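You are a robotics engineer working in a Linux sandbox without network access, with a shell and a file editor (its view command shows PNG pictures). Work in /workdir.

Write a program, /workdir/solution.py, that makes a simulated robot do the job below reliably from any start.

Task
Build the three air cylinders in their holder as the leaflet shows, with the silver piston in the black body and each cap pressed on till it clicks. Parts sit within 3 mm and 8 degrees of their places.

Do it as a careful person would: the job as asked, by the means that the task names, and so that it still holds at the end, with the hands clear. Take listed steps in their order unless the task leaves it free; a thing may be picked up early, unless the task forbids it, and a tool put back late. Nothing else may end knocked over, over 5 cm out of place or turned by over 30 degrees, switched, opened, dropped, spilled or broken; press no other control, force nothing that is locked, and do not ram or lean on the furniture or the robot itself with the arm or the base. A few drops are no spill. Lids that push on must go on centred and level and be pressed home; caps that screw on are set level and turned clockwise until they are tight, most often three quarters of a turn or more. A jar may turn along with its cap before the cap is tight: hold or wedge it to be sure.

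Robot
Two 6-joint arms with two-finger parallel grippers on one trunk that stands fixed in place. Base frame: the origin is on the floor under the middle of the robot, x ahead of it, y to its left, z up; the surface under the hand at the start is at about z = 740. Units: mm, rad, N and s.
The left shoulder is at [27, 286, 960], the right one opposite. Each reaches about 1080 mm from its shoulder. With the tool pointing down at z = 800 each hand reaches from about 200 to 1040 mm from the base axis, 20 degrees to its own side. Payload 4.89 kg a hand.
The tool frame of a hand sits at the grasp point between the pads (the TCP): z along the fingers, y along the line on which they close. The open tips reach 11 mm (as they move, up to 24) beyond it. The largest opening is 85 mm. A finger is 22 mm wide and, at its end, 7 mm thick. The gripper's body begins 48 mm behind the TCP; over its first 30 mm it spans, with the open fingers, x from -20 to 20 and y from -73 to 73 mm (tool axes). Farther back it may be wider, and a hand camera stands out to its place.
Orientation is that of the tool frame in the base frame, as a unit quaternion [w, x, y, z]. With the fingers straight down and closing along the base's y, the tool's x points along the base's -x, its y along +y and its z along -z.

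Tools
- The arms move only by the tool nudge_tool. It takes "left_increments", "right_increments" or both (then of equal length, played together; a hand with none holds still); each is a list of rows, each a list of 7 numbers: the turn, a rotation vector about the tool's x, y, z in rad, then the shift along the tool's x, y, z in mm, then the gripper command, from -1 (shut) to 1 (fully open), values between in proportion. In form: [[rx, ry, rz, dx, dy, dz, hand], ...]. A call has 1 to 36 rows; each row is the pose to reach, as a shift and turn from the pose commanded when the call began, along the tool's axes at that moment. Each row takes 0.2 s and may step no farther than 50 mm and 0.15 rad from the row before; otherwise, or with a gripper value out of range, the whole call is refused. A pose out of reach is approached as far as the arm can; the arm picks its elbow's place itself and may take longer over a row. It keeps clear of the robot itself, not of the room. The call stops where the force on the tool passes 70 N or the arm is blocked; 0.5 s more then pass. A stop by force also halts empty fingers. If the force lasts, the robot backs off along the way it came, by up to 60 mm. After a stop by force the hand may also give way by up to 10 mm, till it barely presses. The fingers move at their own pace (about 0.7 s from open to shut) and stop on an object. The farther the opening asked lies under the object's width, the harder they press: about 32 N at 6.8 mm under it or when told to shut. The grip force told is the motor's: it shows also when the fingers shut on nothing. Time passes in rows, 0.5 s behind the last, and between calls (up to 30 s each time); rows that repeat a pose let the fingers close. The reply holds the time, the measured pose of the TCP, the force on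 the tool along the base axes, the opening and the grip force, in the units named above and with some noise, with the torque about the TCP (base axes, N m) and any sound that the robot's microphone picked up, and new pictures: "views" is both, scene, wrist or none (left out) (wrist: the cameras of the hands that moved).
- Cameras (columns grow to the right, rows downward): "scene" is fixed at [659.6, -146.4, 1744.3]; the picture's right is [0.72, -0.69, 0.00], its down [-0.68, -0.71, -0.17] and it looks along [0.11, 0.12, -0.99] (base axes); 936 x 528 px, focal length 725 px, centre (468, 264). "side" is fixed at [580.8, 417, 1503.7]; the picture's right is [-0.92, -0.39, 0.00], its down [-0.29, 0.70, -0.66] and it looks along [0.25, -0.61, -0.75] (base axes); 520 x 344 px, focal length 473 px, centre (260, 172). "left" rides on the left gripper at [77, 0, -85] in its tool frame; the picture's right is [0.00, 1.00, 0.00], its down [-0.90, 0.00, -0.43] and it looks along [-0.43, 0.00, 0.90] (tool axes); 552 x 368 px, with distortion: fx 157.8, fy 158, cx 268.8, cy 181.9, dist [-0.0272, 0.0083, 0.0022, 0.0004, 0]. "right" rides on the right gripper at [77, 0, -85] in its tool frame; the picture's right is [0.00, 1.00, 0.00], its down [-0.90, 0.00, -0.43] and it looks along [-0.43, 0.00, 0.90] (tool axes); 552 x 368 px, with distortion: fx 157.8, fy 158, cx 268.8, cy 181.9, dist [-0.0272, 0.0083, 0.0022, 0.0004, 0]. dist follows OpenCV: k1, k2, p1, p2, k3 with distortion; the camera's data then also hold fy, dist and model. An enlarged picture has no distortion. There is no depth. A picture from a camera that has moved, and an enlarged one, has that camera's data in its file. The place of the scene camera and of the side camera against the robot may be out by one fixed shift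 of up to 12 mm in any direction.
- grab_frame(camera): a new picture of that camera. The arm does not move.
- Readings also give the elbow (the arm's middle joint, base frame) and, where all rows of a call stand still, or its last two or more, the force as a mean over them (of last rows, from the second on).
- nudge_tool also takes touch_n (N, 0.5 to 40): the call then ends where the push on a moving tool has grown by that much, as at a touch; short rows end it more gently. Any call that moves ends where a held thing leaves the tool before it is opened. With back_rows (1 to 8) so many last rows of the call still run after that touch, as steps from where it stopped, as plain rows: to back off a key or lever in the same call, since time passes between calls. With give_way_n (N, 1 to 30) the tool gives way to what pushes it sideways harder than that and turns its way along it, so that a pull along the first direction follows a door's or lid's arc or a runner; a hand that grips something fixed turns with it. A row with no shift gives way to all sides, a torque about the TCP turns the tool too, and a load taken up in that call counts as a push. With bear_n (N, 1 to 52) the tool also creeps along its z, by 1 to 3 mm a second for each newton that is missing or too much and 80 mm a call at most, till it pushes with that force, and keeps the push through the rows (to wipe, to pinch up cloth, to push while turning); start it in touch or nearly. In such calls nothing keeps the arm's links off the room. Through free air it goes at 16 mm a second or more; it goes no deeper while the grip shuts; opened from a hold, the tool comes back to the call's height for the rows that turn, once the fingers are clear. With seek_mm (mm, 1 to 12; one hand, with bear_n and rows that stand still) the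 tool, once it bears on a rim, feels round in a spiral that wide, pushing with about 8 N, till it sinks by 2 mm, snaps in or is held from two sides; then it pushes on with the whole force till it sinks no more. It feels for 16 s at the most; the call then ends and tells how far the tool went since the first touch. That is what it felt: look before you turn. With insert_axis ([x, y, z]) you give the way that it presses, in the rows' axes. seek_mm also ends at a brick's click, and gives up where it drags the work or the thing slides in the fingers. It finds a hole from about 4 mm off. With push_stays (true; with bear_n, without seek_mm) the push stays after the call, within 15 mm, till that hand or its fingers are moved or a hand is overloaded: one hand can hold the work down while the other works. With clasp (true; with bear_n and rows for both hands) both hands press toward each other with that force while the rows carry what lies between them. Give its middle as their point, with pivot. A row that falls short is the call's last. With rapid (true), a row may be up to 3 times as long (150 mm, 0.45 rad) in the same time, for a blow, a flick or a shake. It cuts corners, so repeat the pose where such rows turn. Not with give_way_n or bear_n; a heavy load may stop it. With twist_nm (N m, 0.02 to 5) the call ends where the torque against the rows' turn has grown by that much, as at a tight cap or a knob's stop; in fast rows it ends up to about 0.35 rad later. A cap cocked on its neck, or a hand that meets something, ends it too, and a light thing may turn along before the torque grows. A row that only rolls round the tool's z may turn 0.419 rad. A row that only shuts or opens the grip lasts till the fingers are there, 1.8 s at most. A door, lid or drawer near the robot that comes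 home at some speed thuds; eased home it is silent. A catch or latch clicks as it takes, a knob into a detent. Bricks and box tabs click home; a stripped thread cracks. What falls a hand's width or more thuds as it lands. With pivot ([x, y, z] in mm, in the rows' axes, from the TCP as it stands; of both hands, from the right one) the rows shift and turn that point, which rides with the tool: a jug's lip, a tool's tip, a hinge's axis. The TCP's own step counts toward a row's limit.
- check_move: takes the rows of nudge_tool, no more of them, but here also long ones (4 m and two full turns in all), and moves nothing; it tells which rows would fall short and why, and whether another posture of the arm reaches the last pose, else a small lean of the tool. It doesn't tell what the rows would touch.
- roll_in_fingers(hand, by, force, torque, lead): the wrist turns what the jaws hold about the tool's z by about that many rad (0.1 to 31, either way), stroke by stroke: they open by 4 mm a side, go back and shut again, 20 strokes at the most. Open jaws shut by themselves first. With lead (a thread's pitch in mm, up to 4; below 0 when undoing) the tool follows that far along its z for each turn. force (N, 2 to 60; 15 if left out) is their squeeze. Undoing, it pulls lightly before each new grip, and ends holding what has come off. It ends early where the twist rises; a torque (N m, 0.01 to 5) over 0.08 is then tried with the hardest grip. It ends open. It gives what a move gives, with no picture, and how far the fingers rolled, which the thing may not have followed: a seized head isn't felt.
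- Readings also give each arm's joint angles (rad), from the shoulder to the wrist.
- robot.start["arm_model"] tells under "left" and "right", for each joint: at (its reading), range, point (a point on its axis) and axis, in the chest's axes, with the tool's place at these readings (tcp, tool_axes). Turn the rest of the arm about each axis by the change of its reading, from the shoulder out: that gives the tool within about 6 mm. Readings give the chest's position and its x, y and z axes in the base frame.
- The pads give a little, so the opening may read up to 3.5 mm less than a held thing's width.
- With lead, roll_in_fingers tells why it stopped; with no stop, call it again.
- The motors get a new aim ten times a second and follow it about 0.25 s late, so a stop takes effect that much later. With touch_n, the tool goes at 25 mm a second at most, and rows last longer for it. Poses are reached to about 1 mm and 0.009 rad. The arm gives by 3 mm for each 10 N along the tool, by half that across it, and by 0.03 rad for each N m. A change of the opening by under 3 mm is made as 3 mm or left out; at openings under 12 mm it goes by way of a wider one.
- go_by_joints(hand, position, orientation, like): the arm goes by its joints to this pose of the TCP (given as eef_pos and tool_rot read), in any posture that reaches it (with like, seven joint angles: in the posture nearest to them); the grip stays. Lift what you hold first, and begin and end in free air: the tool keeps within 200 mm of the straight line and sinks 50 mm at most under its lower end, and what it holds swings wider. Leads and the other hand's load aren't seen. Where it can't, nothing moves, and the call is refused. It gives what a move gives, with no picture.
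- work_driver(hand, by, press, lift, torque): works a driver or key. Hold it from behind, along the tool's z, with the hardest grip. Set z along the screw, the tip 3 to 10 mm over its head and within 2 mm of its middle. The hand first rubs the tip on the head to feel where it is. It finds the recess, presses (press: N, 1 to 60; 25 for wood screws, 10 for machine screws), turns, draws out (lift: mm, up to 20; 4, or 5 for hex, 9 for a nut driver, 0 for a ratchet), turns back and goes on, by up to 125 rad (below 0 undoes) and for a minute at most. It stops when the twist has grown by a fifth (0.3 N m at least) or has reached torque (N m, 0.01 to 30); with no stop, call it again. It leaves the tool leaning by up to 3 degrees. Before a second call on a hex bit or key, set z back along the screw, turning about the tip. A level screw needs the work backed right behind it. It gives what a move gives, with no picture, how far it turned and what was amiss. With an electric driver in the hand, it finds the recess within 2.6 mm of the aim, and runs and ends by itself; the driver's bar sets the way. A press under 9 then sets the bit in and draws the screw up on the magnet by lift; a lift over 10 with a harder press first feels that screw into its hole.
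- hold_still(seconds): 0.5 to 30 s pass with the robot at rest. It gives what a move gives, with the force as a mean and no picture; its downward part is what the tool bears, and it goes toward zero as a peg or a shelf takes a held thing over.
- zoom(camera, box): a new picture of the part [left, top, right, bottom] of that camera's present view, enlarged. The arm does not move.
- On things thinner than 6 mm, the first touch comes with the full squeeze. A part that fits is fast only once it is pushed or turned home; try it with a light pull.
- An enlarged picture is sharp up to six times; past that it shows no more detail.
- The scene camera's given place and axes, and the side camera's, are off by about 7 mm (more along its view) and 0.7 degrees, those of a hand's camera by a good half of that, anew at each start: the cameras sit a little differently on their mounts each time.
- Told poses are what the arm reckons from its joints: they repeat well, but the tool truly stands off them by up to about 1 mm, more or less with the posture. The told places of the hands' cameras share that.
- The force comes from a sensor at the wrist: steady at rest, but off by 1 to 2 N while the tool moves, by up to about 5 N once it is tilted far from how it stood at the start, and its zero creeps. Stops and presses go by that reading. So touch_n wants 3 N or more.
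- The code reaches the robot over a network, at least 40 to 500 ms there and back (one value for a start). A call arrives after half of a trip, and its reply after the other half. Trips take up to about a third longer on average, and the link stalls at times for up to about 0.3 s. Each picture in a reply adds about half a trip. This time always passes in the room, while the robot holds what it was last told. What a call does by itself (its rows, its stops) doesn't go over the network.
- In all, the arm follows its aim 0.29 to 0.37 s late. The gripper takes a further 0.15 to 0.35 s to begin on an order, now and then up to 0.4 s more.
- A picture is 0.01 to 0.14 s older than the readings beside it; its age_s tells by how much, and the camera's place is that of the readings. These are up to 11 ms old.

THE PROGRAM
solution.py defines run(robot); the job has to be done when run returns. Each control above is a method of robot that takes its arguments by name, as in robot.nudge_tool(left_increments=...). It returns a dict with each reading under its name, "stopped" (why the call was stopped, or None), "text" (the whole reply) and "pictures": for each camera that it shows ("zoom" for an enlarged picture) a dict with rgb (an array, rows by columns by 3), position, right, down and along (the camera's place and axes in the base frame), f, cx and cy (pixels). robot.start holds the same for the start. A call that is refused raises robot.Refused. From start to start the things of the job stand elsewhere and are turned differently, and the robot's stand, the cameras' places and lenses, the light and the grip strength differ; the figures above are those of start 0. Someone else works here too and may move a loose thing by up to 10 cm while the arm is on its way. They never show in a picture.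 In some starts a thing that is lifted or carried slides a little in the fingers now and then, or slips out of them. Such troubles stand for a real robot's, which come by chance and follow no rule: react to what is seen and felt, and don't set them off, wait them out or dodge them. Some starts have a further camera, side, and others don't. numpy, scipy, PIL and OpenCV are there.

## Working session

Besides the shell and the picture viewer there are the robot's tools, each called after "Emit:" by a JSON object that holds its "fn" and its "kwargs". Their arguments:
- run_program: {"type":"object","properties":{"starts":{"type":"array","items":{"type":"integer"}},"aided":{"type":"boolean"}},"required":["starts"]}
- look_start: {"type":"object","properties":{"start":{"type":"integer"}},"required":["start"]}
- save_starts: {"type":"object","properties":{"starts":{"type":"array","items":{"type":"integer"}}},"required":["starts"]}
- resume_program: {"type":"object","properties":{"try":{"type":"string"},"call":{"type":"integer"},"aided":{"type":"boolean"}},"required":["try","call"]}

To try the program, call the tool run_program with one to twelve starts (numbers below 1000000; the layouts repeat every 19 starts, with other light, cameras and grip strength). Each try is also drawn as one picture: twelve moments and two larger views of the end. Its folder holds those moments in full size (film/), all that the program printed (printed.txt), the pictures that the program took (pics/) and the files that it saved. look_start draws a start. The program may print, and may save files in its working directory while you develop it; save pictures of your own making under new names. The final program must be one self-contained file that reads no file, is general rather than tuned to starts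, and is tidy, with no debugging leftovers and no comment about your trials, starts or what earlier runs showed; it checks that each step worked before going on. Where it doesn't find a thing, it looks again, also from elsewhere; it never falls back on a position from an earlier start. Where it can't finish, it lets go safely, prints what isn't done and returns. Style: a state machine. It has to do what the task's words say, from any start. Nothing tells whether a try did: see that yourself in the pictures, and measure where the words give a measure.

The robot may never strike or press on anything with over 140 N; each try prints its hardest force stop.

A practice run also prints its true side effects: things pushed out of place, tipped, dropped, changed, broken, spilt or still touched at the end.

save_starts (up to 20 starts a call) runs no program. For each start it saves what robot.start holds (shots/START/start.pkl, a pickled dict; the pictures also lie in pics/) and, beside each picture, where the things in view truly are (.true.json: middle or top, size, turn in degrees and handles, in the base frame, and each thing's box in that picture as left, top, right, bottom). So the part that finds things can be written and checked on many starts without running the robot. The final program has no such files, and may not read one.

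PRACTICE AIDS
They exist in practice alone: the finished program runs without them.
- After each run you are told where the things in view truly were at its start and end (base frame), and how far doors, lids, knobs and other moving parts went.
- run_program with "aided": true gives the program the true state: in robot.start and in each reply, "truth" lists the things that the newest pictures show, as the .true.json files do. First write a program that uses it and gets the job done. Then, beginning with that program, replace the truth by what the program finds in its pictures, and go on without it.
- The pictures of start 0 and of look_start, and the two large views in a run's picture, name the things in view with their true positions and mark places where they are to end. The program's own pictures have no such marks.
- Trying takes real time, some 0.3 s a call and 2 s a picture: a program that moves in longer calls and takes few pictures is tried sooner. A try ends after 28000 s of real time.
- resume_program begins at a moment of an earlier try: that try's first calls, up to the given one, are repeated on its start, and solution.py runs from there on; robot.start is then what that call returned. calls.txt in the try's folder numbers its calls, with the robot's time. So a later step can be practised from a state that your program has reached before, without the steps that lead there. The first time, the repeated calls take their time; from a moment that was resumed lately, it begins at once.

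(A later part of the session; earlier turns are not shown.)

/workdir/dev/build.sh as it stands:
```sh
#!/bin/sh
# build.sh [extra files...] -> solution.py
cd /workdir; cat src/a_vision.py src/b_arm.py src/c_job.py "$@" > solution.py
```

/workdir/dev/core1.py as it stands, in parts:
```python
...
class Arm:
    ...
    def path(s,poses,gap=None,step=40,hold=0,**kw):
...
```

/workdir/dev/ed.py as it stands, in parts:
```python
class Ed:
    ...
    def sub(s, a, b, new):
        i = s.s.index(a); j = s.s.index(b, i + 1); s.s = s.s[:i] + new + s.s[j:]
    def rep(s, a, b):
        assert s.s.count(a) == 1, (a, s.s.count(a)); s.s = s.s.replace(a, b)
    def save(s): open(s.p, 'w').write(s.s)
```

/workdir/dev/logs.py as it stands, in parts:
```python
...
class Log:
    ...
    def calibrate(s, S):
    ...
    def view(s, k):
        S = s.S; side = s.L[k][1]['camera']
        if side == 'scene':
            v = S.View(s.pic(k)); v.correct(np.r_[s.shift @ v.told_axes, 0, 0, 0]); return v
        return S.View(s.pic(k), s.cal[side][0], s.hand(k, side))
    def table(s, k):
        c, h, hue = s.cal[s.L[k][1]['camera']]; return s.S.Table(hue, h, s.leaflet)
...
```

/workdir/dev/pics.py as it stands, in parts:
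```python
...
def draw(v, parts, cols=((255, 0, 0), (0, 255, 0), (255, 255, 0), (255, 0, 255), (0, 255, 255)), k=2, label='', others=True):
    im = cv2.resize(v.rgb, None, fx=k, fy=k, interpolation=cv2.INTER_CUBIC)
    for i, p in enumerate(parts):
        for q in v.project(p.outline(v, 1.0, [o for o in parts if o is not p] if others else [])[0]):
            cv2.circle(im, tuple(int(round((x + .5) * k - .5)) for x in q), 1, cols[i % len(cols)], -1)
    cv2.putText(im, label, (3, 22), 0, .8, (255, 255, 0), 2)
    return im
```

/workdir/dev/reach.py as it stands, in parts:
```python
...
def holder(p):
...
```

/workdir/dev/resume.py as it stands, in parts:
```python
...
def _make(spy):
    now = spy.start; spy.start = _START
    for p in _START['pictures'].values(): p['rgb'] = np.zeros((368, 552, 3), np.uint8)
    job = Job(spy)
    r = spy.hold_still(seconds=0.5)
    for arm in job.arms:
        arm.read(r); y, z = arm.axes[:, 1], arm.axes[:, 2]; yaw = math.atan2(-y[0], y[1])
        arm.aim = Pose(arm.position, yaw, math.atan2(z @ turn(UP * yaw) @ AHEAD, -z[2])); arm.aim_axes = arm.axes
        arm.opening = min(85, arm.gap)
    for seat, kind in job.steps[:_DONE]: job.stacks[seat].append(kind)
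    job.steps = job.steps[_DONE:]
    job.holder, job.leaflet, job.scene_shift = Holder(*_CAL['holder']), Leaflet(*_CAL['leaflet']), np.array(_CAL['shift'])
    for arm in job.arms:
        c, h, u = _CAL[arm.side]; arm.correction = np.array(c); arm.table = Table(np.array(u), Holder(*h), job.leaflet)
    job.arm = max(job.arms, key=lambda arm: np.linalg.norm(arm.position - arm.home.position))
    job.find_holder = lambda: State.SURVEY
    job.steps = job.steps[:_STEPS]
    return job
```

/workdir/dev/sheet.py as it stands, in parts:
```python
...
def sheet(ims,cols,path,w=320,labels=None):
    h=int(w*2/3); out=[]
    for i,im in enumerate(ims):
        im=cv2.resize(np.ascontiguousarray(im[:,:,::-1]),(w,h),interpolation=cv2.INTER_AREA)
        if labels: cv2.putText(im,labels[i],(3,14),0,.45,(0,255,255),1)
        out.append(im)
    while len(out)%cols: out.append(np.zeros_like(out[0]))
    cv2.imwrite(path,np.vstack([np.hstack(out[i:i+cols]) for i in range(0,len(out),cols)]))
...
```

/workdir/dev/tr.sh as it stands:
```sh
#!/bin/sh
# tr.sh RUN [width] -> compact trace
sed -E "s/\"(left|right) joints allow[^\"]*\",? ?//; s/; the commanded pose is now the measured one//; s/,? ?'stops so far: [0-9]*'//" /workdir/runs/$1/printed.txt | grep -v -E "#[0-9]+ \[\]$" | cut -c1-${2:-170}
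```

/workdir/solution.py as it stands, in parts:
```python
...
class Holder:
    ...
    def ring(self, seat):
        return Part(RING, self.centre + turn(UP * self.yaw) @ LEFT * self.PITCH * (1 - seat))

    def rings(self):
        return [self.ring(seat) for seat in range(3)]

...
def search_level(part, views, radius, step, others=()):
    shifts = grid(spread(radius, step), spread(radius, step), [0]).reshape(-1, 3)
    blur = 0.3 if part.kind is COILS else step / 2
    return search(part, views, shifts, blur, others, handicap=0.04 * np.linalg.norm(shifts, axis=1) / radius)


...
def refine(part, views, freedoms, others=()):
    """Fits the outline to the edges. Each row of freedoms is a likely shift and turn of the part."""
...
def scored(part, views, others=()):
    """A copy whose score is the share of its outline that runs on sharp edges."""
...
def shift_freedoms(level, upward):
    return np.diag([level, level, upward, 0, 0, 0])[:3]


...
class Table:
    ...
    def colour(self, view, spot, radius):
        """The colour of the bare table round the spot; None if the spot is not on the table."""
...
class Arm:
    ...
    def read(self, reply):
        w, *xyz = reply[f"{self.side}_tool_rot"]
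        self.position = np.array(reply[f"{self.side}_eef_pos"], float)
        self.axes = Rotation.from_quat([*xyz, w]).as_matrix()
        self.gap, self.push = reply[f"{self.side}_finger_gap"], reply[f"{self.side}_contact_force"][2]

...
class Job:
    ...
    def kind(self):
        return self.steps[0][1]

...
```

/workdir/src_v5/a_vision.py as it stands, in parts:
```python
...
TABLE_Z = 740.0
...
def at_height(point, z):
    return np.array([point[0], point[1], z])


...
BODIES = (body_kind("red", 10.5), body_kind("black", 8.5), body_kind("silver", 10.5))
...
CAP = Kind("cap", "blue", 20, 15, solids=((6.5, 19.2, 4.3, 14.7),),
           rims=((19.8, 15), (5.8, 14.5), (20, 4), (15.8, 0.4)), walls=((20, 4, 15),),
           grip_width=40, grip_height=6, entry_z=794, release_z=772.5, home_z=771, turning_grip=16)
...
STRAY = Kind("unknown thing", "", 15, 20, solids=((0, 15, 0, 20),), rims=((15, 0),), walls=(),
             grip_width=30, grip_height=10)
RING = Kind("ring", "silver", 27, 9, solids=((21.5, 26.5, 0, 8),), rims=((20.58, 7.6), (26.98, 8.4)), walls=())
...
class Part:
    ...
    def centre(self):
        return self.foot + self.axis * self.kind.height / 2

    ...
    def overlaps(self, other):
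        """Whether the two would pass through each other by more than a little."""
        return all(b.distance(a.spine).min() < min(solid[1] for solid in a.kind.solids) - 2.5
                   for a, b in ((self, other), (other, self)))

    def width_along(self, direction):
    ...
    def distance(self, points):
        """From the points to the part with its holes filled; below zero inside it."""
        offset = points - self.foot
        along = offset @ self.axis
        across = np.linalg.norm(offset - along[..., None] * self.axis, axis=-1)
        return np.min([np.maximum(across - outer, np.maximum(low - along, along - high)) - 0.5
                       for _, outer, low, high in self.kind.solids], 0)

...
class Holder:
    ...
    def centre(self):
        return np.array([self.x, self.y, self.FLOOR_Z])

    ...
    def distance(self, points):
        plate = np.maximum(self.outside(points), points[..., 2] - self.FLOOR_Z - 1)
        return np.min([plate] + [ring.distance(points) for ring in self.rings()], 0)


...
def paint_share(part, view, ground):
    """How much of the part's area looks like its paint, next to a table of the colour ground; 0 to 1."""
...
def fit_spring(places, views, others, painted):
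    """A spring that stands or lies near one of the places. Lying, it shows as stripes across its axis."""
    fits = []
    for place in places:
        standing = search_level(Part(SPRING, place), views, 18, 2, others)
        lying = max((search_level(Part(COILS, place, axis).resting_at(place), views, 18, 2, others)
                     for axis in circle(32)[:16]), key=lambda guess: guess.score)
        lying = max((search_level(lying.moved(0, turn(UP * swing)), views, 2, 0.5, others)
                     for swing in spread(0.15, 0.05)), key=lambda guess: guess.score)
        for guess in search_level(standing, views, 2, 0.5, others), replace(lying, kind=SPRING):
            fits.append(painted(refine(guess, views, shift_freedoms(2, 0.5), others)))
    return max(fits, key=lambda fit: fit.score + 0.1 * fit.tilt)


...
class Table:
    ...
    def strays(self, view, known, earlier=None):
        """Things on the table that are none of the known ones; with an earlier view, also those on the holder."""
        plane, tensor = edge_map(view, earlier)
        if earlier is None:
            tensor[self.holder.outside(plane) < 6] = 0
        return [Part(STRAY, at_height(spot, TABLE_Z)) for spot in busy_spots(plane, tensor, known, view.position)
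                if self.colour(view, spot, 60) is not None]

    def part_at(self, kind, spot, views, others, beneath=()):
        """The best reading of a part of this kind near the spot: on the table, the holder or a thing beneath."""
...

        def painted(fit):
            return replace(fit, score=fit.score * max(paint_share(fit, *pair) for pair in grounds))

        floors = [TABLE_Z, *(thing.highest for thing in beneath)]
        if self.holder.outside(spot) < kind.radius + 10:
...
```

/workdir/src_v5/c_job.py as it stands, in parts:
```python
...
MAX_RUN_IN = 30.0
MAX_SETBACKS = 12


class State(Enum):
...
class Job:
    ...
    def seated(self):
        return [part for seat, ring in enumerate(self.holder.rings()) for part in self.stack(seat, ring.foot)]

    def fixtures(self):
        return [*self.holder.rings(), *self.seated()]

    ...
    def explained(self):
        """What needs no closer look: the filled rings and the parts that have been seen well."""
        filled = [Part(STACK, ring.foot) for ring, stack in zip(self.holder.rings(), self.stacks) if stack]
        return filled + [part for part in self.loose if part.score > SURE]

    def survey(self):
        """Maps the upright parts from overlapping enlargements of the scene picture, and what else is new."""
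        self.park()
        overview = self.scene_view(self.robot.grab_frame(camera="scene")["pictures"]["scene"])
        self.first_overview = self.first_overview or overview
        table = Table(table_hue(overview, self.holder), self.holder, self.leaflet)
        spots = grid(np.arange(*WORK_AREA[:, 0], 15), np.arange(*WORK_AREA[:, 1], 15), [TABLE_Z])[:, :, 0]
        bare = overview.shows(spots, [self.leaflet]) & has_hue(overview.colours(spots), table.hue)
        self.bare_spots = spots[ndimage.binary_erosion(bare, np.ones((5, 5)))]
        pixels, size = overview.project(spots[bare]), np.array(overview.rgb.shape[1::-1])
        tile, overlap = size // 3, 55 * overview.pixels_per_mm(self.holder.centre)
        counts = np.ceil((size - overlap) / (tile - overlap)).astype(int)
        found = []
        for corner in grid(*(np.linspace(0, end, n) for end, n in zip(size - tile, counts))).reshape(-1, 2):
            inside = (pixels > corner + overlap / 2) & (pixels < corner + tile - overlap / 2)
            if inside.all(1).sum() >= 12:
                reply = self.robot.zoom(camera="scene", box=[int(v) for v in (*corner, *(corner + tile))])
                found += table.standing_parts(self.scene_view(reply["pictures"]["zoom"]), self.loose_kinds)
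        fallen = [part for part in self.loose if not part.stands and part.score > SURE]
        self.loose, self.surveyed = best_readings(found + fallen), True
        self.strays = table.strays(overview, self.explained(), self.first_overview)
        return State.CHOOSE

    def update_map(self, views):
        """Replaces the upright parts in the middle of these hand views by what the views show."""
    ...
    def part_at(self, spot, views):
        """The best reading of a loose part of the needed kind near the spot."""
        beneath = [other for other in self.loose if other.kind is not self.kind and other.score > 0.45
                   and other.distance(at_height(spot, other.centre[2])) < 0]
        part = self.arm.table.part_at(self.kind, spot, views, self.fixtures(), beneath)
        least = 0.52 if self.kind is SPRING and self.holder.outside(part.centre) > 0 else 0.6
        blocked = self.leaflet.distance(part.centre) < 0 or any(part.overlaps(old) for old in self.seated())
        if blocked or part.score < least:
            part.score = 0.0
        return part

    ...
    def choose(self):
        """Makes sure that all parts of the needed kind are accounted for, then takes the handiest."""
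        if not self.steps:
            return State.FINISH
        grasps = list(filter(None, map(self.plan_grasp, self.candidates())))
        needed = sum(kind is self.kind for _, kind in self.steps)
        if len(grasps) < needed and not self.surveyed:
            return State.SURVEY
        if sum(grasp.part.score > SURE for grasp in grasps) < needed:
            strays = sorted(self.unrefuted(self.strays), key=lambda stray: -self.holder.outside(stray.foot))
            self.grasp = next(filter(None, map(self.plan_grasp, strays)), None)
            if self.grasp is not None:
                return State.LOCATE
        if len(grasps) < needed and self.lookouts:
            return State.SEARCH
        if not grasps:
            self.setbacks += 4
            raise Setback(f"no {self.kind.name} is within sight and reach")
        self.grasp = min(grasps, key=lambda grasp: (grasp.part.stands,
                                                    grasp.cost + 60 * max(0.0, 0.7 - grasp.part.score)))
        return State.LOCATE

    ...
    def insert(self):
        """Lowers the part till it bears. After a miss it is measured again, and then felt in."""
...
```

View /workdir/out/a.png

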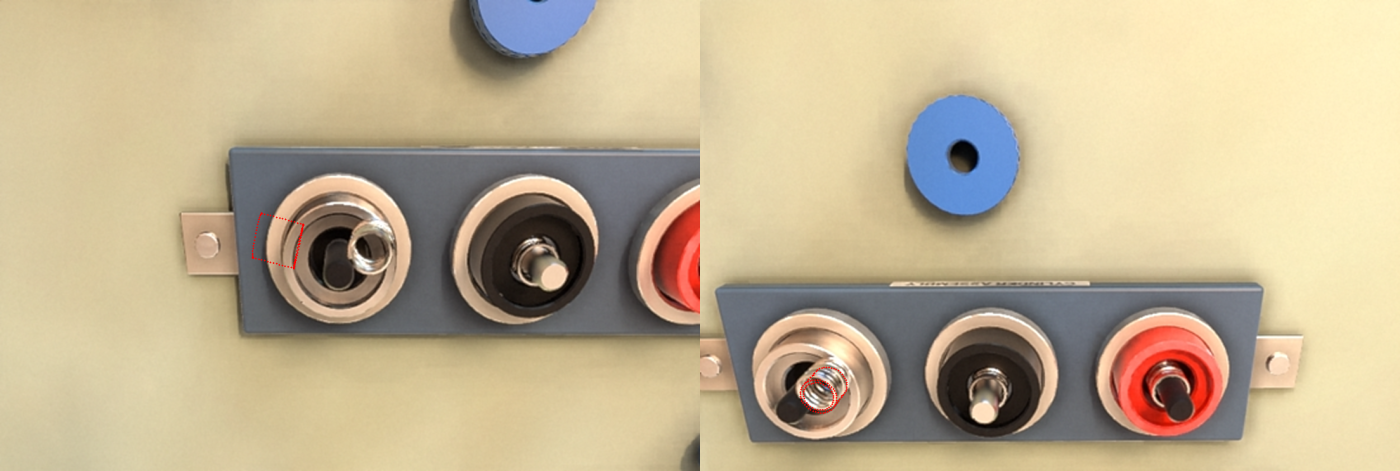

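```bash
cd /workdir; cat > /tmp/e.py <<'EOF'
import sys; sys.path.insert(0,'dev')
from ed import Ed
e=Ed('a_vision.py')
e.rep("""        def painted(fit):
            return replace(fit, score=fit.score * max(paint_share(fit, *pair) for pair in grounds))
""","""        def painted(fit):
            possible = not any(fit.overlaps(other) for other in others if other.kind is not RING)
            return replace(fit, score=possible * fit.score * max(paint_share(fit, *pair) for pair in grounds))
""")
e.save()
e=Ed('c_job.py')
e.rep("""        self.strays = table.strays(overview, self.explained(), self.first_overview)
""","""        self.strays = table.strays(overview, self.explained(), self.first_overview)
        if self.setbacks > FAILED_SEARCH:
            self.strays += [Part(STRAY, at_height(old.foot, TABLE_Z)) for old in self.seated() if old.kind in BODIES]
""")
e.rep('''        """Maps the upright parts from overlapping enlargements of the scene picture, and what else is new."""
''','''        """Maps the upright parts from overlapping enlargements of the scene picture, and what else is new.

        Once a search has failed, the cylinders are marked for a closer look as well: the part may lie on one.
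        """
''')
e.sub("        beneath = [other for other in self.loose if other.kind is not self.kind","        least = 0.52",
"""        beneath = [other for other in self.loose if other.kind is not self.kind and other.score > 0.45]
        beneath += [old for old in self.seated() if old.kind in (*BODIES, CAP)]
        beneath = [thing for thing in beneath if thing.distance(at_height(spot, thing.centre[2])) < 0]
        part = self.arm.table.part_at(self.kind, spot, views, self.fixtures(), beneath)
""")
e.rep("""        blocked = self.leaflet.distance(part.centre) < 0 or any(part.overlaps(old) for old in self.seated())
        if blocked or part.score < least:
""","""        if part.score < least or self.leaflet.distance(part.centre) < 0:
""")
e.rep("            self.setbacks += 4\n","            self.setbacks += FAILED_SEARCH\n")
e.rep("MAX_SETBACKS = 12\n","MAX_SETBACKS = 12\nFAILED_SEARCH = 4       # counts as so many further setbacks\n")
e.save()
EOF
python3 /tmp/e.py; sh dev/build.sh; sh dev/tr.sh 021_start95 120 | grep -A4 "near \[ 825. -210"; sed -n 352,362p runs/021_start95/calls.txt; cd dev; python3 mkresume.py 021_start95 8 1; cd ..; sh dev/build.sh dev/wrap.py dev/resume.py; for r in 90 91 93 94; do echo == $r; sh dev/bad.sh 021_start$r 130 | grep -E "Setback|uth:0|search"; done
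```

```text
      INJECT drop of spring row 6 near [ 825. -210.  838.] lean -0.0
Setback in align: injected
  655 #351 spring2 recover 
  659 #359 spring2 survey cca:0.97 cca:0.94 cca:0.93 | strays [ 743. -162.] [ 775. -177.]
  676 #374 spring2 locate right lean 0.00 yaw -0.42 cost 12 [ 743. -162.  750.] uth:0.00 -> CHOOSE
352 647.4 s nudge_tool
353 648.5 s nudge_tool
354 648.5 s zoom
355 651.3 s nudge_tool
356 651.4 s zoom
357 655.1 s nudge_tool
358 655.2 s zoom
359 659.2 s nudge_tool
360 659.3 s grab_frame
361 659.5 s zoom
362 660.5 s zoom
== 90
== 91
  304 #135 black body1 locate right lean 0.00 yaw 0.74 cost 0 [648. 121. 750.] uth:0.00 -> CHOOSE
  524 #228 silver piston1 locate right lean 0.00 yaw 0.74 cost 2 [648. 121. 750.] uth:0.00 -> CHOOSE
== 93
  606 #271 black piston2 locate right lean 0.00 yaw 0.74 cost 0 [683. 153. 750.] uth:0.00 -> CHOOSE
== 94
Setback in set_down: stopped in row 7 (right hand): the held thing left the tool
Setback in align: stopped in row 13 (left hand): the held thing left the tool
Setback in align: stopped in row 14 (right hand): the held thing left the tool
  694 #326 spring1 locate right lean 0.00 yaw -0.01 cost 32 [ 903. -208.  750.] uth:0.00 -> CHOOSE
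Setback in align: stopped in row 10 (right hand): the held thing left the tool
```

```bash
cd /workdir; sh dev/tr.sh 021_start94 150 | grep -B4 -A5 "Setback.*left the tool" | grep -v -E "truth|recover" | cut -c1-150
```

```text
  255 #108 silver body2 pick gap 40.0
      #112 ['stopped in row 7 (right hand): the held thing left the tool']
  257 #112 silver body2 set_down 
Setback in set_down: stopped in row 7 (right hand): the held thing left the tool
  264 #116 silver body2 survey cca:0.96 cca:0.94 cca:0.93 sbo:0.83 spi:0.91 bpi:0.80 bpi:0.76 ssp:0.83 ssp:0.66 ssp:0.57 | strays [ 770. -158.]
  301 #131 silver body2 locate right lean 0.00 yaw 0.39 cost 0 [ 755. -137.  752.] sbo:0.86 -> PICK
  317 #135 silver body2 pick gap 39.3
--
  379 #164 silver piston1 locate left lean 0.05 yaw -0.27 cost 3 [749. 228. 760.] spi:0.85 -> PICK
  390 #169 silver piston1 pick gap 10.0
      #173 ['stopped in row 13 (left hand): the held thing left the tool']
  394 #173 silver piston1 align slid [0. 0. 0.] tilt 0.0 score 0.00 goal [0. 0. 0.]
Setback in align: stopped in row 13 (left hand): the held thing left the tool
  402 #177 silver piston1 survey cca:0.97 cca:0.93 cca:0.93 bpi:0.80 ssp:0.84 ssp:0.72 ssp:0.56 | strays [909.  82.]
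  432 #192 silver piston1 locate left lean 0.10 yaw -0.35 cost 85 [915.  81. 746.] spi/96:0.78 LENGTHWISE -> PICK
  450 #196 silver piston1 pick gap 40.4
  461 #201 silver piston1 set_down [670.  60. 748.] spi/90:0.70 yaw -0.53 lean 0.00
--
  630 #288 spring0 pick gap 14.4
      #292 ['stopped in row 14 (right hand): the held thing left the tool']
  634 #292 spring0 align slid [0. 0. 0.] tilt 0.0 score 0.00 goal [0. 0. 0.]
Setback in align: stopped in row 14 (right hand): the held thing left the tool
  642 #296 spring0 survey cca:0.96 cca:0.93 cca:0.93 ssp:0.84 ssp:0.69 ssp:0.49 | strays [ 851. -229.] [ 629. -115.] [ 903. -208.]
  664 #310 spring0 locate right lean 0.00 yaw 0.50 cost 0 [ 630. -112.  748.] ssp:1.04 -> PICK
  672 #314 spring0 pick gap 14.4
--
  921 #461 cap0 locate right lean 0.00 yaw 0.75 cost 0 [679. 157. 747.] cca:0.96 -> PICK
  934 #465 cap0 pick gap 39.6
      #469 ['stopped in row 10 (right hand): the held thing left the tool']
  937 #469 cap0 align slid [0. 0. 0.] tilt 0.0 score 0.00 goal [0. 0. 0.]
Setback in align: stopped in row 10 (right hand): the held thing left the tool
  946 #473 cap0 survey cca:0.97 cca:0.93 cca:0.90 | strays [ 903. -207.] [758.  67.]
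  963 #487 cap0 locate right lean 0.00 yaw 0.48 cost 0 [770. -50. 747.] cca:0.93 -> PICK
  977 #491 cap0 pick gap 40.0
  979 #495 cap0 align slid [-0.19  0.36  0.21] tilt 0.1 score 0.97 goal [-0.17  0.4  -0.01]
```

Emit:
{"fn": "resume_program", "kwargs": {"try": "021_start95", "call": 357, "aided": true}}

```text
start 95: the program ran to its end; ended at 1024 s after 213 calls; force stops 0; side effects: none; picture: runs/022_start95/film.png
truly, at the start (base frame, mm): red cylinder body middle [851.0, 107.0, 752.0], turned -11.0 degrees; black piston middle [968.0, 110.0, 760.0], turned -115.0 degrees; return spring middle [671.0, -85.0, 748.0], turned 172.0 degrees; black cylinder body middle [862.0, 34.0, 752.0], turned 92.0 degrees; silver piston middle [647.0, -187.0, 760.0], turned 137.0 degrees; return spring middle [871.0, -445.0, 748.0], turned 61.0 degrees; silver cylinder body middle [913.0, -159.0, 752.0], turned 136.0 degrees; black piston middle [670.0, -145.0, 760.0], turned 53.0 degrees; return spring middle [728.0, -143.0, 748.0], turned 128.0 degrees; blue cylinder cap middle [932.0, -40.0, 747.0], turned 69.0 degrees; blue cylinder cap middle [726.0, -288.0, 747.0], turned 116.0 degrees; blue cylinder cap middle [780.0, -115.0, 747.0], turned 106.0 degrees; folded teal t-shirt middle [796.0, 399.0, 792.0], turned -90.0 degrees; folded teal t-shirt middle [804.0, 399.0, 771.0], turned -89.0 degrees; folded teal t-shirt middle [792.0, 404.0, 750.0], turned -91.0 degrees
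truly, at the end (base frame, mm): red cylinder body middle [839.0, -90.0, 762.0], turned -22.0 degrees; black piston middle [839.0, -230.0, 774.0], turned -136.0 degrees; return spring middle [832.0, -219.0, 783.0], turned 107.0 degrees; black cylinder body middle [840.0, -160.0, 762.0], turned -134.0 degrees; silver piston middle [839.0, -160.0, 774.0], turned 135.0 degrees; return spring middle [839.0, -90.0, 768.0], turned 100.0 degrees; silver cylinder body middle [839.0, -230.0, 762.0], turned 133.0 degrees; black piston middle [839.0, -90.0, 774.0], turned 58.0 degrees; return spring middle [840.0, -160.0, 768.0], turned -164.0 degrees; blue cylinder cap middle [932.0, -40.0, 747.0], turned 69.0 degrees; blue cylinder cap middle [726.0, -288.0, 747.0], turned 116.0 degrees; blue cylinder cap middle [757.0, -167.0, 747.0], turned 105.0 degrees; folded teal t-shirt middle [796.0, 399.0, 792.0], turned -90.0 degrees
[840. -90.] [ 840. -160.] [ 840. -230.]
  901 #134 spring2 search  | strays [840. -90.] [ 840. -160.] [ 840. -230.]
  904 #136 spring2 search  | strays [840. -90.] [ 840. -160.] [ 840. -230.]
  907 #138 spring2 search  | strays [840. -90.] [ 840. -160.] [ 840. -230.]
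Setback in choose: no spring is within sight and reach
  908 #140 spring2 recover 
  912 #141 spring2 survey  | strays [840. -90.] [ 840. -160.] [ 840. -230.]
  929 #156 spring2 locate right lean 0.00 yaw 0.40 cost 30 [840. -90. 750.] uth:0.00 -> CHOOSE
  936 #160 spring2 locate right lean 0.00 yaw 0.24 cost 30 [ 840. -230.  750.] uth:0.00 -> CHOOSE
  943 #164 spring2 locate right lean 0.00 yaw 0.32 cost 30 [ 840. -160.  750.] uth:0.00 -> CHOOSE
  950 #168 spring2 search  | strays [840. -90.] [ 840. -160.] [ 840. -230.]
  952 #170 spring2 search  | strays [840. -90.] [ 840. -160.] [ 840. -230.]
  954 #172 spring2 search  | strays [840. -90.] [ 840. -160.] [ 840. -230.]
  957 #174 spring2 search  | strays [840. -90.] [ 840. -160.] [ 840. -230.]
  960 #176 spring2 search  | strays [840. -90.] [ 840. -160.] [ 840. -230.]
  964 #178 spring2 search  | strays [840. -90.] [ 840. -160.] [ 840. -230.]
  966 #180 spring2 search  | strays [840. -90.] [ 840. -160.] [ 840. -230.]
  970 #182 spring2 search  | strays [840. -90.] [ 840. -160.] [ 840. -230.]
  972 #184 spring2 search  | strays [840. -90.] [ 840. -160.] [ 840. -230.]
  976 #186 spring2 search  | strays [840. -90.] [ 840. -160.] [ 840. -230.]
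  979 #188 spring2 search  | strays [840. -90.] [ 840. -160.] [ 840. -230.]
  982 #190 spring2 search  | strays [840. -90.] [ 840. -160.] [ 840. -230.]
  985 #192 spring2 search  | strays [840. -90.] [ 840. -160.] [ 840. -230.]
  994 #194 spring2 search  | strays [840. -90.] [ 840. -160.] [ 840. -230.]
  998 #197 spring2 search  | strays [840. -90.] [ 840. -160.] [ 840. -230.]
 1000 #199 spring2 search  | strays [840. -90.] [ 840. -160.] [ 840. -230.]
 1004 #201 spring2 search  | strays [840. -90.] [ 840. -160.] [ 840. -230.]
 1007 #203 spring2 search  | strays [840. -90.] [ 840. -160.] [ 840. -230.]
 1011 #205 spring2 search  | strays [840. -90.] [ 840. -160.] [ 840. -230.]
 1014 #207 spring2 search  | strays [840. -90.] [ 840. -160.] [ 840. -230.]
 1016 #209 spring2 search  | strays [840. -90.] [ 840. -160.] [ 840. -230.]
Setback in choose: no spring is within sight and reach
 1018 #211 spring2 recover 
 1018 #212 spring2 skip 
 1024 #212  finish 
Not done: spring of the right cylinder.
wall 1012 cpu 108
```

```bash
cd /workdir; sh dev/build.sh; cat > dev/q15.py <<'EOF'
from logs import *
import solution as S, time, math
np.set_printoptions(suppress=True,precision=2)
g0=Log('021_start95').calibrate(S); g=Log('022_start95'); g.__dict__.update({k:v for k,v in g0.__dict__.items() if k not in('L','T')}); ims=[]
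stacks=[[S.BODIES[0],S.BLACK_PISTON,S.SPRING],[S.BODIES[1],S.SILVER_PISTON,S.SPRING],[S.BODIES[2],S.BLACK_PISTON]]
seated=[S.Part(k,g.holder.ring(i).foot+S.UP*(k.home_z-750)) for i in range(3) for k in stacks[i]]
others=[*g.holder.rings(),*seated]
for n,b in ((156,seated[0]),(160,seated[6]),(164,seated[3])):
    ks=[k for k in range(n,n+4) if g.L[k][0]=='zoom']; vs=[g.view(k) for k in ks]; T=g.table(ks[0])
    p=T.part_at(S.SPRING,S.at_height(b.centre,750),vs,others,[b])
    print(n,b.kind.name,p.centre,round(np.degrees(p.tilt)),round(p.score,2),S.scored(p,vs,others).score)
    if n==160:
        q=S.search_level(S.Part(S.SPRING,S.at_height(b.centre,775)),vs,18,2,others); print(q.centre,q.score)
        q=S.refine(S.search_level(S.Part(S.SPRING,np.array([832,-219,775.])),vs,2,.5,others),vs,S.shift_freedoms(2,.5),others); print(q.centre,q.score,[q.overlaps(o) for o in seated],[S.paint_share(q,v,T.colour(v,q.centre,60)) for v in vs])
        ims+=[draw(v,[p,q]) for v in vs]
sheet(ims,'a',2,700)
EOF
cd dev; python3 q15.py
```

```text
156 red body [839.95 -90.24 747.4 ] 90 0.0 0.0
160 silver body [ 840.26 -230.24  747.4 ] 90 0.0 0.0
[ 832.26 -218.24  783.  ] 0.36253077448742865
[ 832.57 -219.23  782.82] 0.975431762108817 [False, False, False, False, False, False, True, False] [1.0, 1.0]
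164 black body [ 840.05 -148.89  782.44] 90 0.14 0.2992237061749698
```

```bash
cd /workdir; cat > /tmp/e.py <<'EOF'
import sys; sys.path.insert(0,'dev')
from ed import Ed
e=Ed('a_vision.py')
e.rep("for other in others if other.kind is not RING)","for other in others)")
e.rep("""        return all(b.distance(a.spine).min() < min(solid[1] for solid in a.kind.solids) - 2.5
                   for a, b in ((self, other), (other, self)))
""","""        shared_height = min(self.highest, other.highest) - max(self.lowest, other.lowest)
        return shared_height > 5 and all(b.distance(a.spine).min() < min(solid[1] for solid in a.kind.solids) - 2.5
                                         for a, b in ((self, other), (other, self)))
""")
e.save()
EOF
python3 /tmp/e.py; sh dev/build.sh; cd dev; python3 q15.py; sed -n 60,80p ../runs/022_start95/calls.txt >/dev/null; cd ..; sed -i 's/    job.steps = job.steps\[:_STEPS\]/    job.steps = job.steps[:_STEPS]; job.setbacks = 5/' dev/resume.py; sh dev/build.sh dev/wrap.py dev/resume.py
```

```text
156 red body [839.95 -90.24 747.4 ] 90 0.0 0.0
160 silver body [ 832.51 -219.25  782.85] 0 0.98 0.9753278794961693
[ 832.26 -218.24  783.  ] 0.36253077448742865
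[ 832.57 -219.23  782.82] 0.975431762108817 [np.False_, False, np.False_, np.False_, False, np.False_, np.False_, False] [1.0, 1.0]
164 black body [ 833.94 -168.22  782.83] 0 0.39 0.5188621310866183
```

Emit:
{"fn": "resume_program", "kwargs": {"try": "021_start95", "call": 357, "aided": true}}

```text
start 95: the program ran to its end; ended at 894 s after 131 calls; force stops 0; side effects: none; picture: runs/023_start95/film.png
truly, at the start (base frame, mm): red cylinder body middle [851.0, 107.0, 752.0], turned -11.0 degrees; black piston middle [968.0, 110.0, 760.0], turned -115.0 degrees; return spring middle [671.0, -85.0, 748.0], turned 172.0 degrees; black cylinder body middle [862.0, 34.0, 752.0], turned 92.0 degrees; silver piston middle [647.0, -187.0, 760.0], turned 137.0 degrees; return spring middle [871.0, -445.0, 748.0], turned 61.0 degrees; silver cylinder body middle [913.0, -159.0, 752.0], turned 136.0 degrees; black piston middle [670.0, -145.0, 760.0], turned 53.0 degrees; return spring middle [728.0, -143.0, 748.0], turned 128.0 degrees; blue cylinder cap middle [932.0, -40.0, 747.0], turned 69.0 degrees; blue cylinder cap middle [726.0, -288.0, 747.0], turned 116.0 degrees; blue cylinder cap middle [780.0, -115.0, 747.0], turned 106.0 degrees; folded teal t-shirt middle [796.0, 399.0, 792.0], turned -90.0 degrees; folded teal t-shirt middle [804.0, 399.0, 771.0], turned -89.0 degrees; folded teal t-shirt middle [792.0, 404.0, 750.0], turned -91.0 degrees
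truly, at the end (base frame, mm): red cylinder body middle [839.0, -90.0, 762.0], turned -22.0 degrees; black piston middle [840.0, -230.0, 774.0], turned -136.0 degrees; return spring middle [840.0, -230.0, 768.0], turned -163.0 degrees; black cylinder body middle [840.0, -160.0, 762.0], turned -134.0 degrees; silver piston middle [839.0, -160.0, 774.0], turned 135.0 degrees; return spring middle [839.0, -90.0, 768.0], turned 100.0 degrees; silver cylinder body middle [840.0, -230.0, 762.0], turned 132.0 degrees; black piston middle [839.0, -90.0, 774.0], turned 58.0 degrees; return spring middle [840.0, -160.0, 768.0], turned -164.0 degrees; blue cylinder cap middle [932.0, -40.0, 747.0], turned 69.0 degrees; blue cylinder cap middle [726.0, -288.0, 747.0], turned 116.0 degrees; blue cylinder cap middle [757.0, -167.0, 747.0], turned 105.0 degrees; folded teal t-shirt middle [796.0, 399.0, 792.0], turned -90.0 degrees
 yaw 0.32 cost 30 [ 840. -160.  750.] uth:0.00 -> CHOOSE
  695 #29 spring2 search  | strays [840. -90.] [ 840. -160.] [ 840. -230.]
  698 #31 spring2 search  | strays [840. -90.] [ 840. -160.] [ 840. -230.]
  700 #33 spring2 search  | strays [840. -90.] [ 840. -160.] [ 840. -230.]
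  705 #35 spring2 search  | strays [840. -90.] [ 840. -160.] [ 840. -230.]
  708 #37 spring2 search  | strays [840. -90.] [ 840. -160.] [ 840. -230.]
  712 #39 spring2 search  | strays [840. -90.] [ 840. -160.] [ 840. -230.]
  715 #41 spring2 search  | strays [840. -90.] [ 840. -160.] [ 840. -230.]
  724 #43 spring2 search  | strays [840. -90.] [ 840. -160.] [ 840. -230.]
  726 #46 spring2 search  | strays [840. -90.] [ 840. -160.] [ 840. -230.]
  735 #48 spring2 search  | strays [840. -90.] [ 840. -160.] [ 840. -230.]
  743 #51 spring2 search  | strays [840. -90.] [ 840. -160.] [ 840. -230.]
  752 #54 spring2 search  | strays [840. -90.] [ 840. -160.] [ 840. -230.]
  761 #57 spring2 search  | strays [840. -90.] [ 840. -160.] [ 840. -230.]
  770 #60 spring2 search  | strays [840. -90.] [ 840. -160.] [ 840. -230.]
  772 #63 spring2 search  | strays [840. -90.] [ 840. -160.] [ 840. -230.]
  781 #65 spring2 search  | strays [840. -90.] [ 840. -160.] [ 840. -230.]
  784 #68 spring2 search  | strays [840. -90.] [ 840. -160.] [ 840. -230.]
  793 #70 spring2 search  | strays [840. -90.] [ 840. -160.] [ 840. -230.]
  796 #73 spring2 search  | strays [840. -90.] [ 840. -160.] [ 840. -230.]
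  804 #75 spring2 search  | strays [840. -90.] [ 840. -160.] [ 840. -230.]
  808 #78 spring2 search  | strays [840. -90.] [ 840. -160.] [ 840. -230.]
Setback in choose: no spring is within sight and reach
  810 #80 spring2 recover 
  815 #81 spring2 survey  | strays [840. -90.] [ 840. -160.] [ 840. -230.]
  832 #96 spring2 locate right lean 0.00 yaw 0.40 cost 32 [840. -90. 750.] uth:0.00 -> CHOOSE
  839 #100 spring2 locate right lean 0.00 yaw -0.90 cost 6 [ 833. -219.  783.] ssp/0:0.96 -> PICK
  853 #104 spring2 pick gap 14.8
  862 #108 spring2 set_down [ 670. -220.  747.] ssp:0.70 yaw 0.32 lean 0.00
  866 #112 spring2 locate right lean 0.00 yaw 0.06 cost 1 [ 669. -220.  749.] ssp:0.99 -> PICK
  873 #116 spring2 pick gap 14.8
  876 #120 spring2 align slid [0.04 0.06 0.11] tilt -0.0 score 1.05 goal [-0.41  0.56 -0.17]
  889 #122 spring2 insert off [  0.34  -0.83 768.74]
  889 #129 spring2 verify [ 839.6 -229.8] 1.04
  894 #130  finish 
All three cylinders are built, and each cap clicked.
wall 676 cpu 62
```

```bash
cd /workdir; sh dev/build.sh; head -5 runs/023_start95/printed.txt | cut -c1-130; sed -i "s/022_start95/023_start95/; s/for n,b in ((156,seated\[0\]),(160,seated\[6\]),(164,seated\[3\]))/for n,b in ((21,seated[6]),)/; s/n==160/n==21/" dev/q15.py; cd dev; python3 q15.py
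```

```text
  660 #2 spring2 survey  | strays [840. -90.] [ 840. -160.] [ 840. -230.]
  676 #17 spring2 locate right lean 0.00 yaw 0.40 cost 30 [840. -90. 750.] uth:0.00 -> CHOOSE
  683 #21 spring2 locate right lean 0.00 yaw 0.24 cost 30 [ 840. -230.  750.] uth:0.00 -> CHOOSE
  690 #25 spring2 locate right lean 0.00 yaw 0.32 cost 30 [ 840. -160.  750.] uth:0.00 -> CHOOSE
  695 #29 spring2 search  | strays [840. -90.] [ 840. -160.] [ 840. -230.]
21 silver body [ 835.55 -238.2   782.69] 0 0.25 0.41242263864968454
[ 834.26 -238.24  783.  ] 0.36468216120839403
[ 832.63 -219.25  782.76] 0.9992208804051422 [np.False_, False, np.False_, np.False_, False, np.False_, np.False_, False] [1.0, 1.0]
```

```bash
cd /workdir; sed -i 's/standing = search_level(Part(SPRING, place), views, 18, 2, others)/standing = search_level(Part(SPRING, place), views, 18, 1, others)/' src/a_vision.py; sh dev/build.sh; cd dev; python3 q15.py | head -1;  timeout 560 python3 t4.py c7,c8,c9 | cut -c1-110 | grep -E "BAD|spring|\[" 
```

```text
21 silver body [ 832.47 -219.28  782.85] 0 0.99 0.9875600571354368
```

```bash
cd /workdir/dev; nproc; (nohup python3 t4.py c7,c8,c9 "c['kind']!='spring' and c['truth']['tilt']>3" > /tmp/t4b.txt 2>&1 &) ; timeout 560 python3 t4.py c7,c8,c9 "c['kind']=='spring'" | cut -c1-110 | grep -E "BAD|spring"
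```

```text
2
    30 #499 spring        true  90 got  90 err 1.0 score 0.68  1.3s
    30 #541 spring        true  90 got  90 err 2.2 score 0.63  1.4s
    30 #569 spring        true  90 got  90 err 0.7 score 0.76  1.6s
    30 #623 spring        true  90 got  90 err 2.1 score 0.66  1.5s
BAD 31 #637 spring        true   0 got   0 err 16.8 score 0.72  1.7s
BAD 55 #363 spring        true  90 got  90 err 3.9 score 0.51  1.4s
    55 #422 spring        true  90 got  90 err 0.8 score 0.61  1.8s
    55 #481 spring        true  90 got  90 err 1.7 score 0.58  1.3s
spring [0.72, 0.83, 0.95, 0.95, 0.95]
```

```bash
cd /workdir; sh dev/build.sh; awk 'length>120' solution.py; python3 -m pyflakes solution.py 2>&1 | head; grep -n -i -E "truth|debug|start [0-9]|trial|open\(|pickle" solution.py; wc -l solution.py; sleep 120; grep -E "BAD|\[" /tmp/t4b.txt | cut -c1-110; wc -l /tmp/t4b.txt; pgrep -f t4.py | wc -l
```

```text
python3.13: No module named pyflakes
1662 solution.py
red body []
black body []
silver body []
black piston []
silver piston []
spring []
cap []
62 /tmp/t4b.txt
0
```

```bash
cd /workdir; python3 - <<'EOF'
import ast,re,collections
s=open('solution.py').read(); t=ast.parse(s)
names=[n.name for n in ast.walk(t) if isinstance(n,(ast.FunctionDef,ast.ClassDef))]+[x.id for n in t.body if isinstance(n,ast.Assign) for tg in n.targets for x in ast.walk(tg) if isinstance(x,ast.Name)]
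w=collections.Counter(re.findall(r'\w+',s))
print([n for n in set(names) if w[n]<2 and n.upper() not in w])
EOF
rm -rf src_v6; cp -r src src_v6; md5sum solution.py
```

```text
['__post_init__']
0abf39897bd839086b6d2c6c6d925fee  solution.py
```

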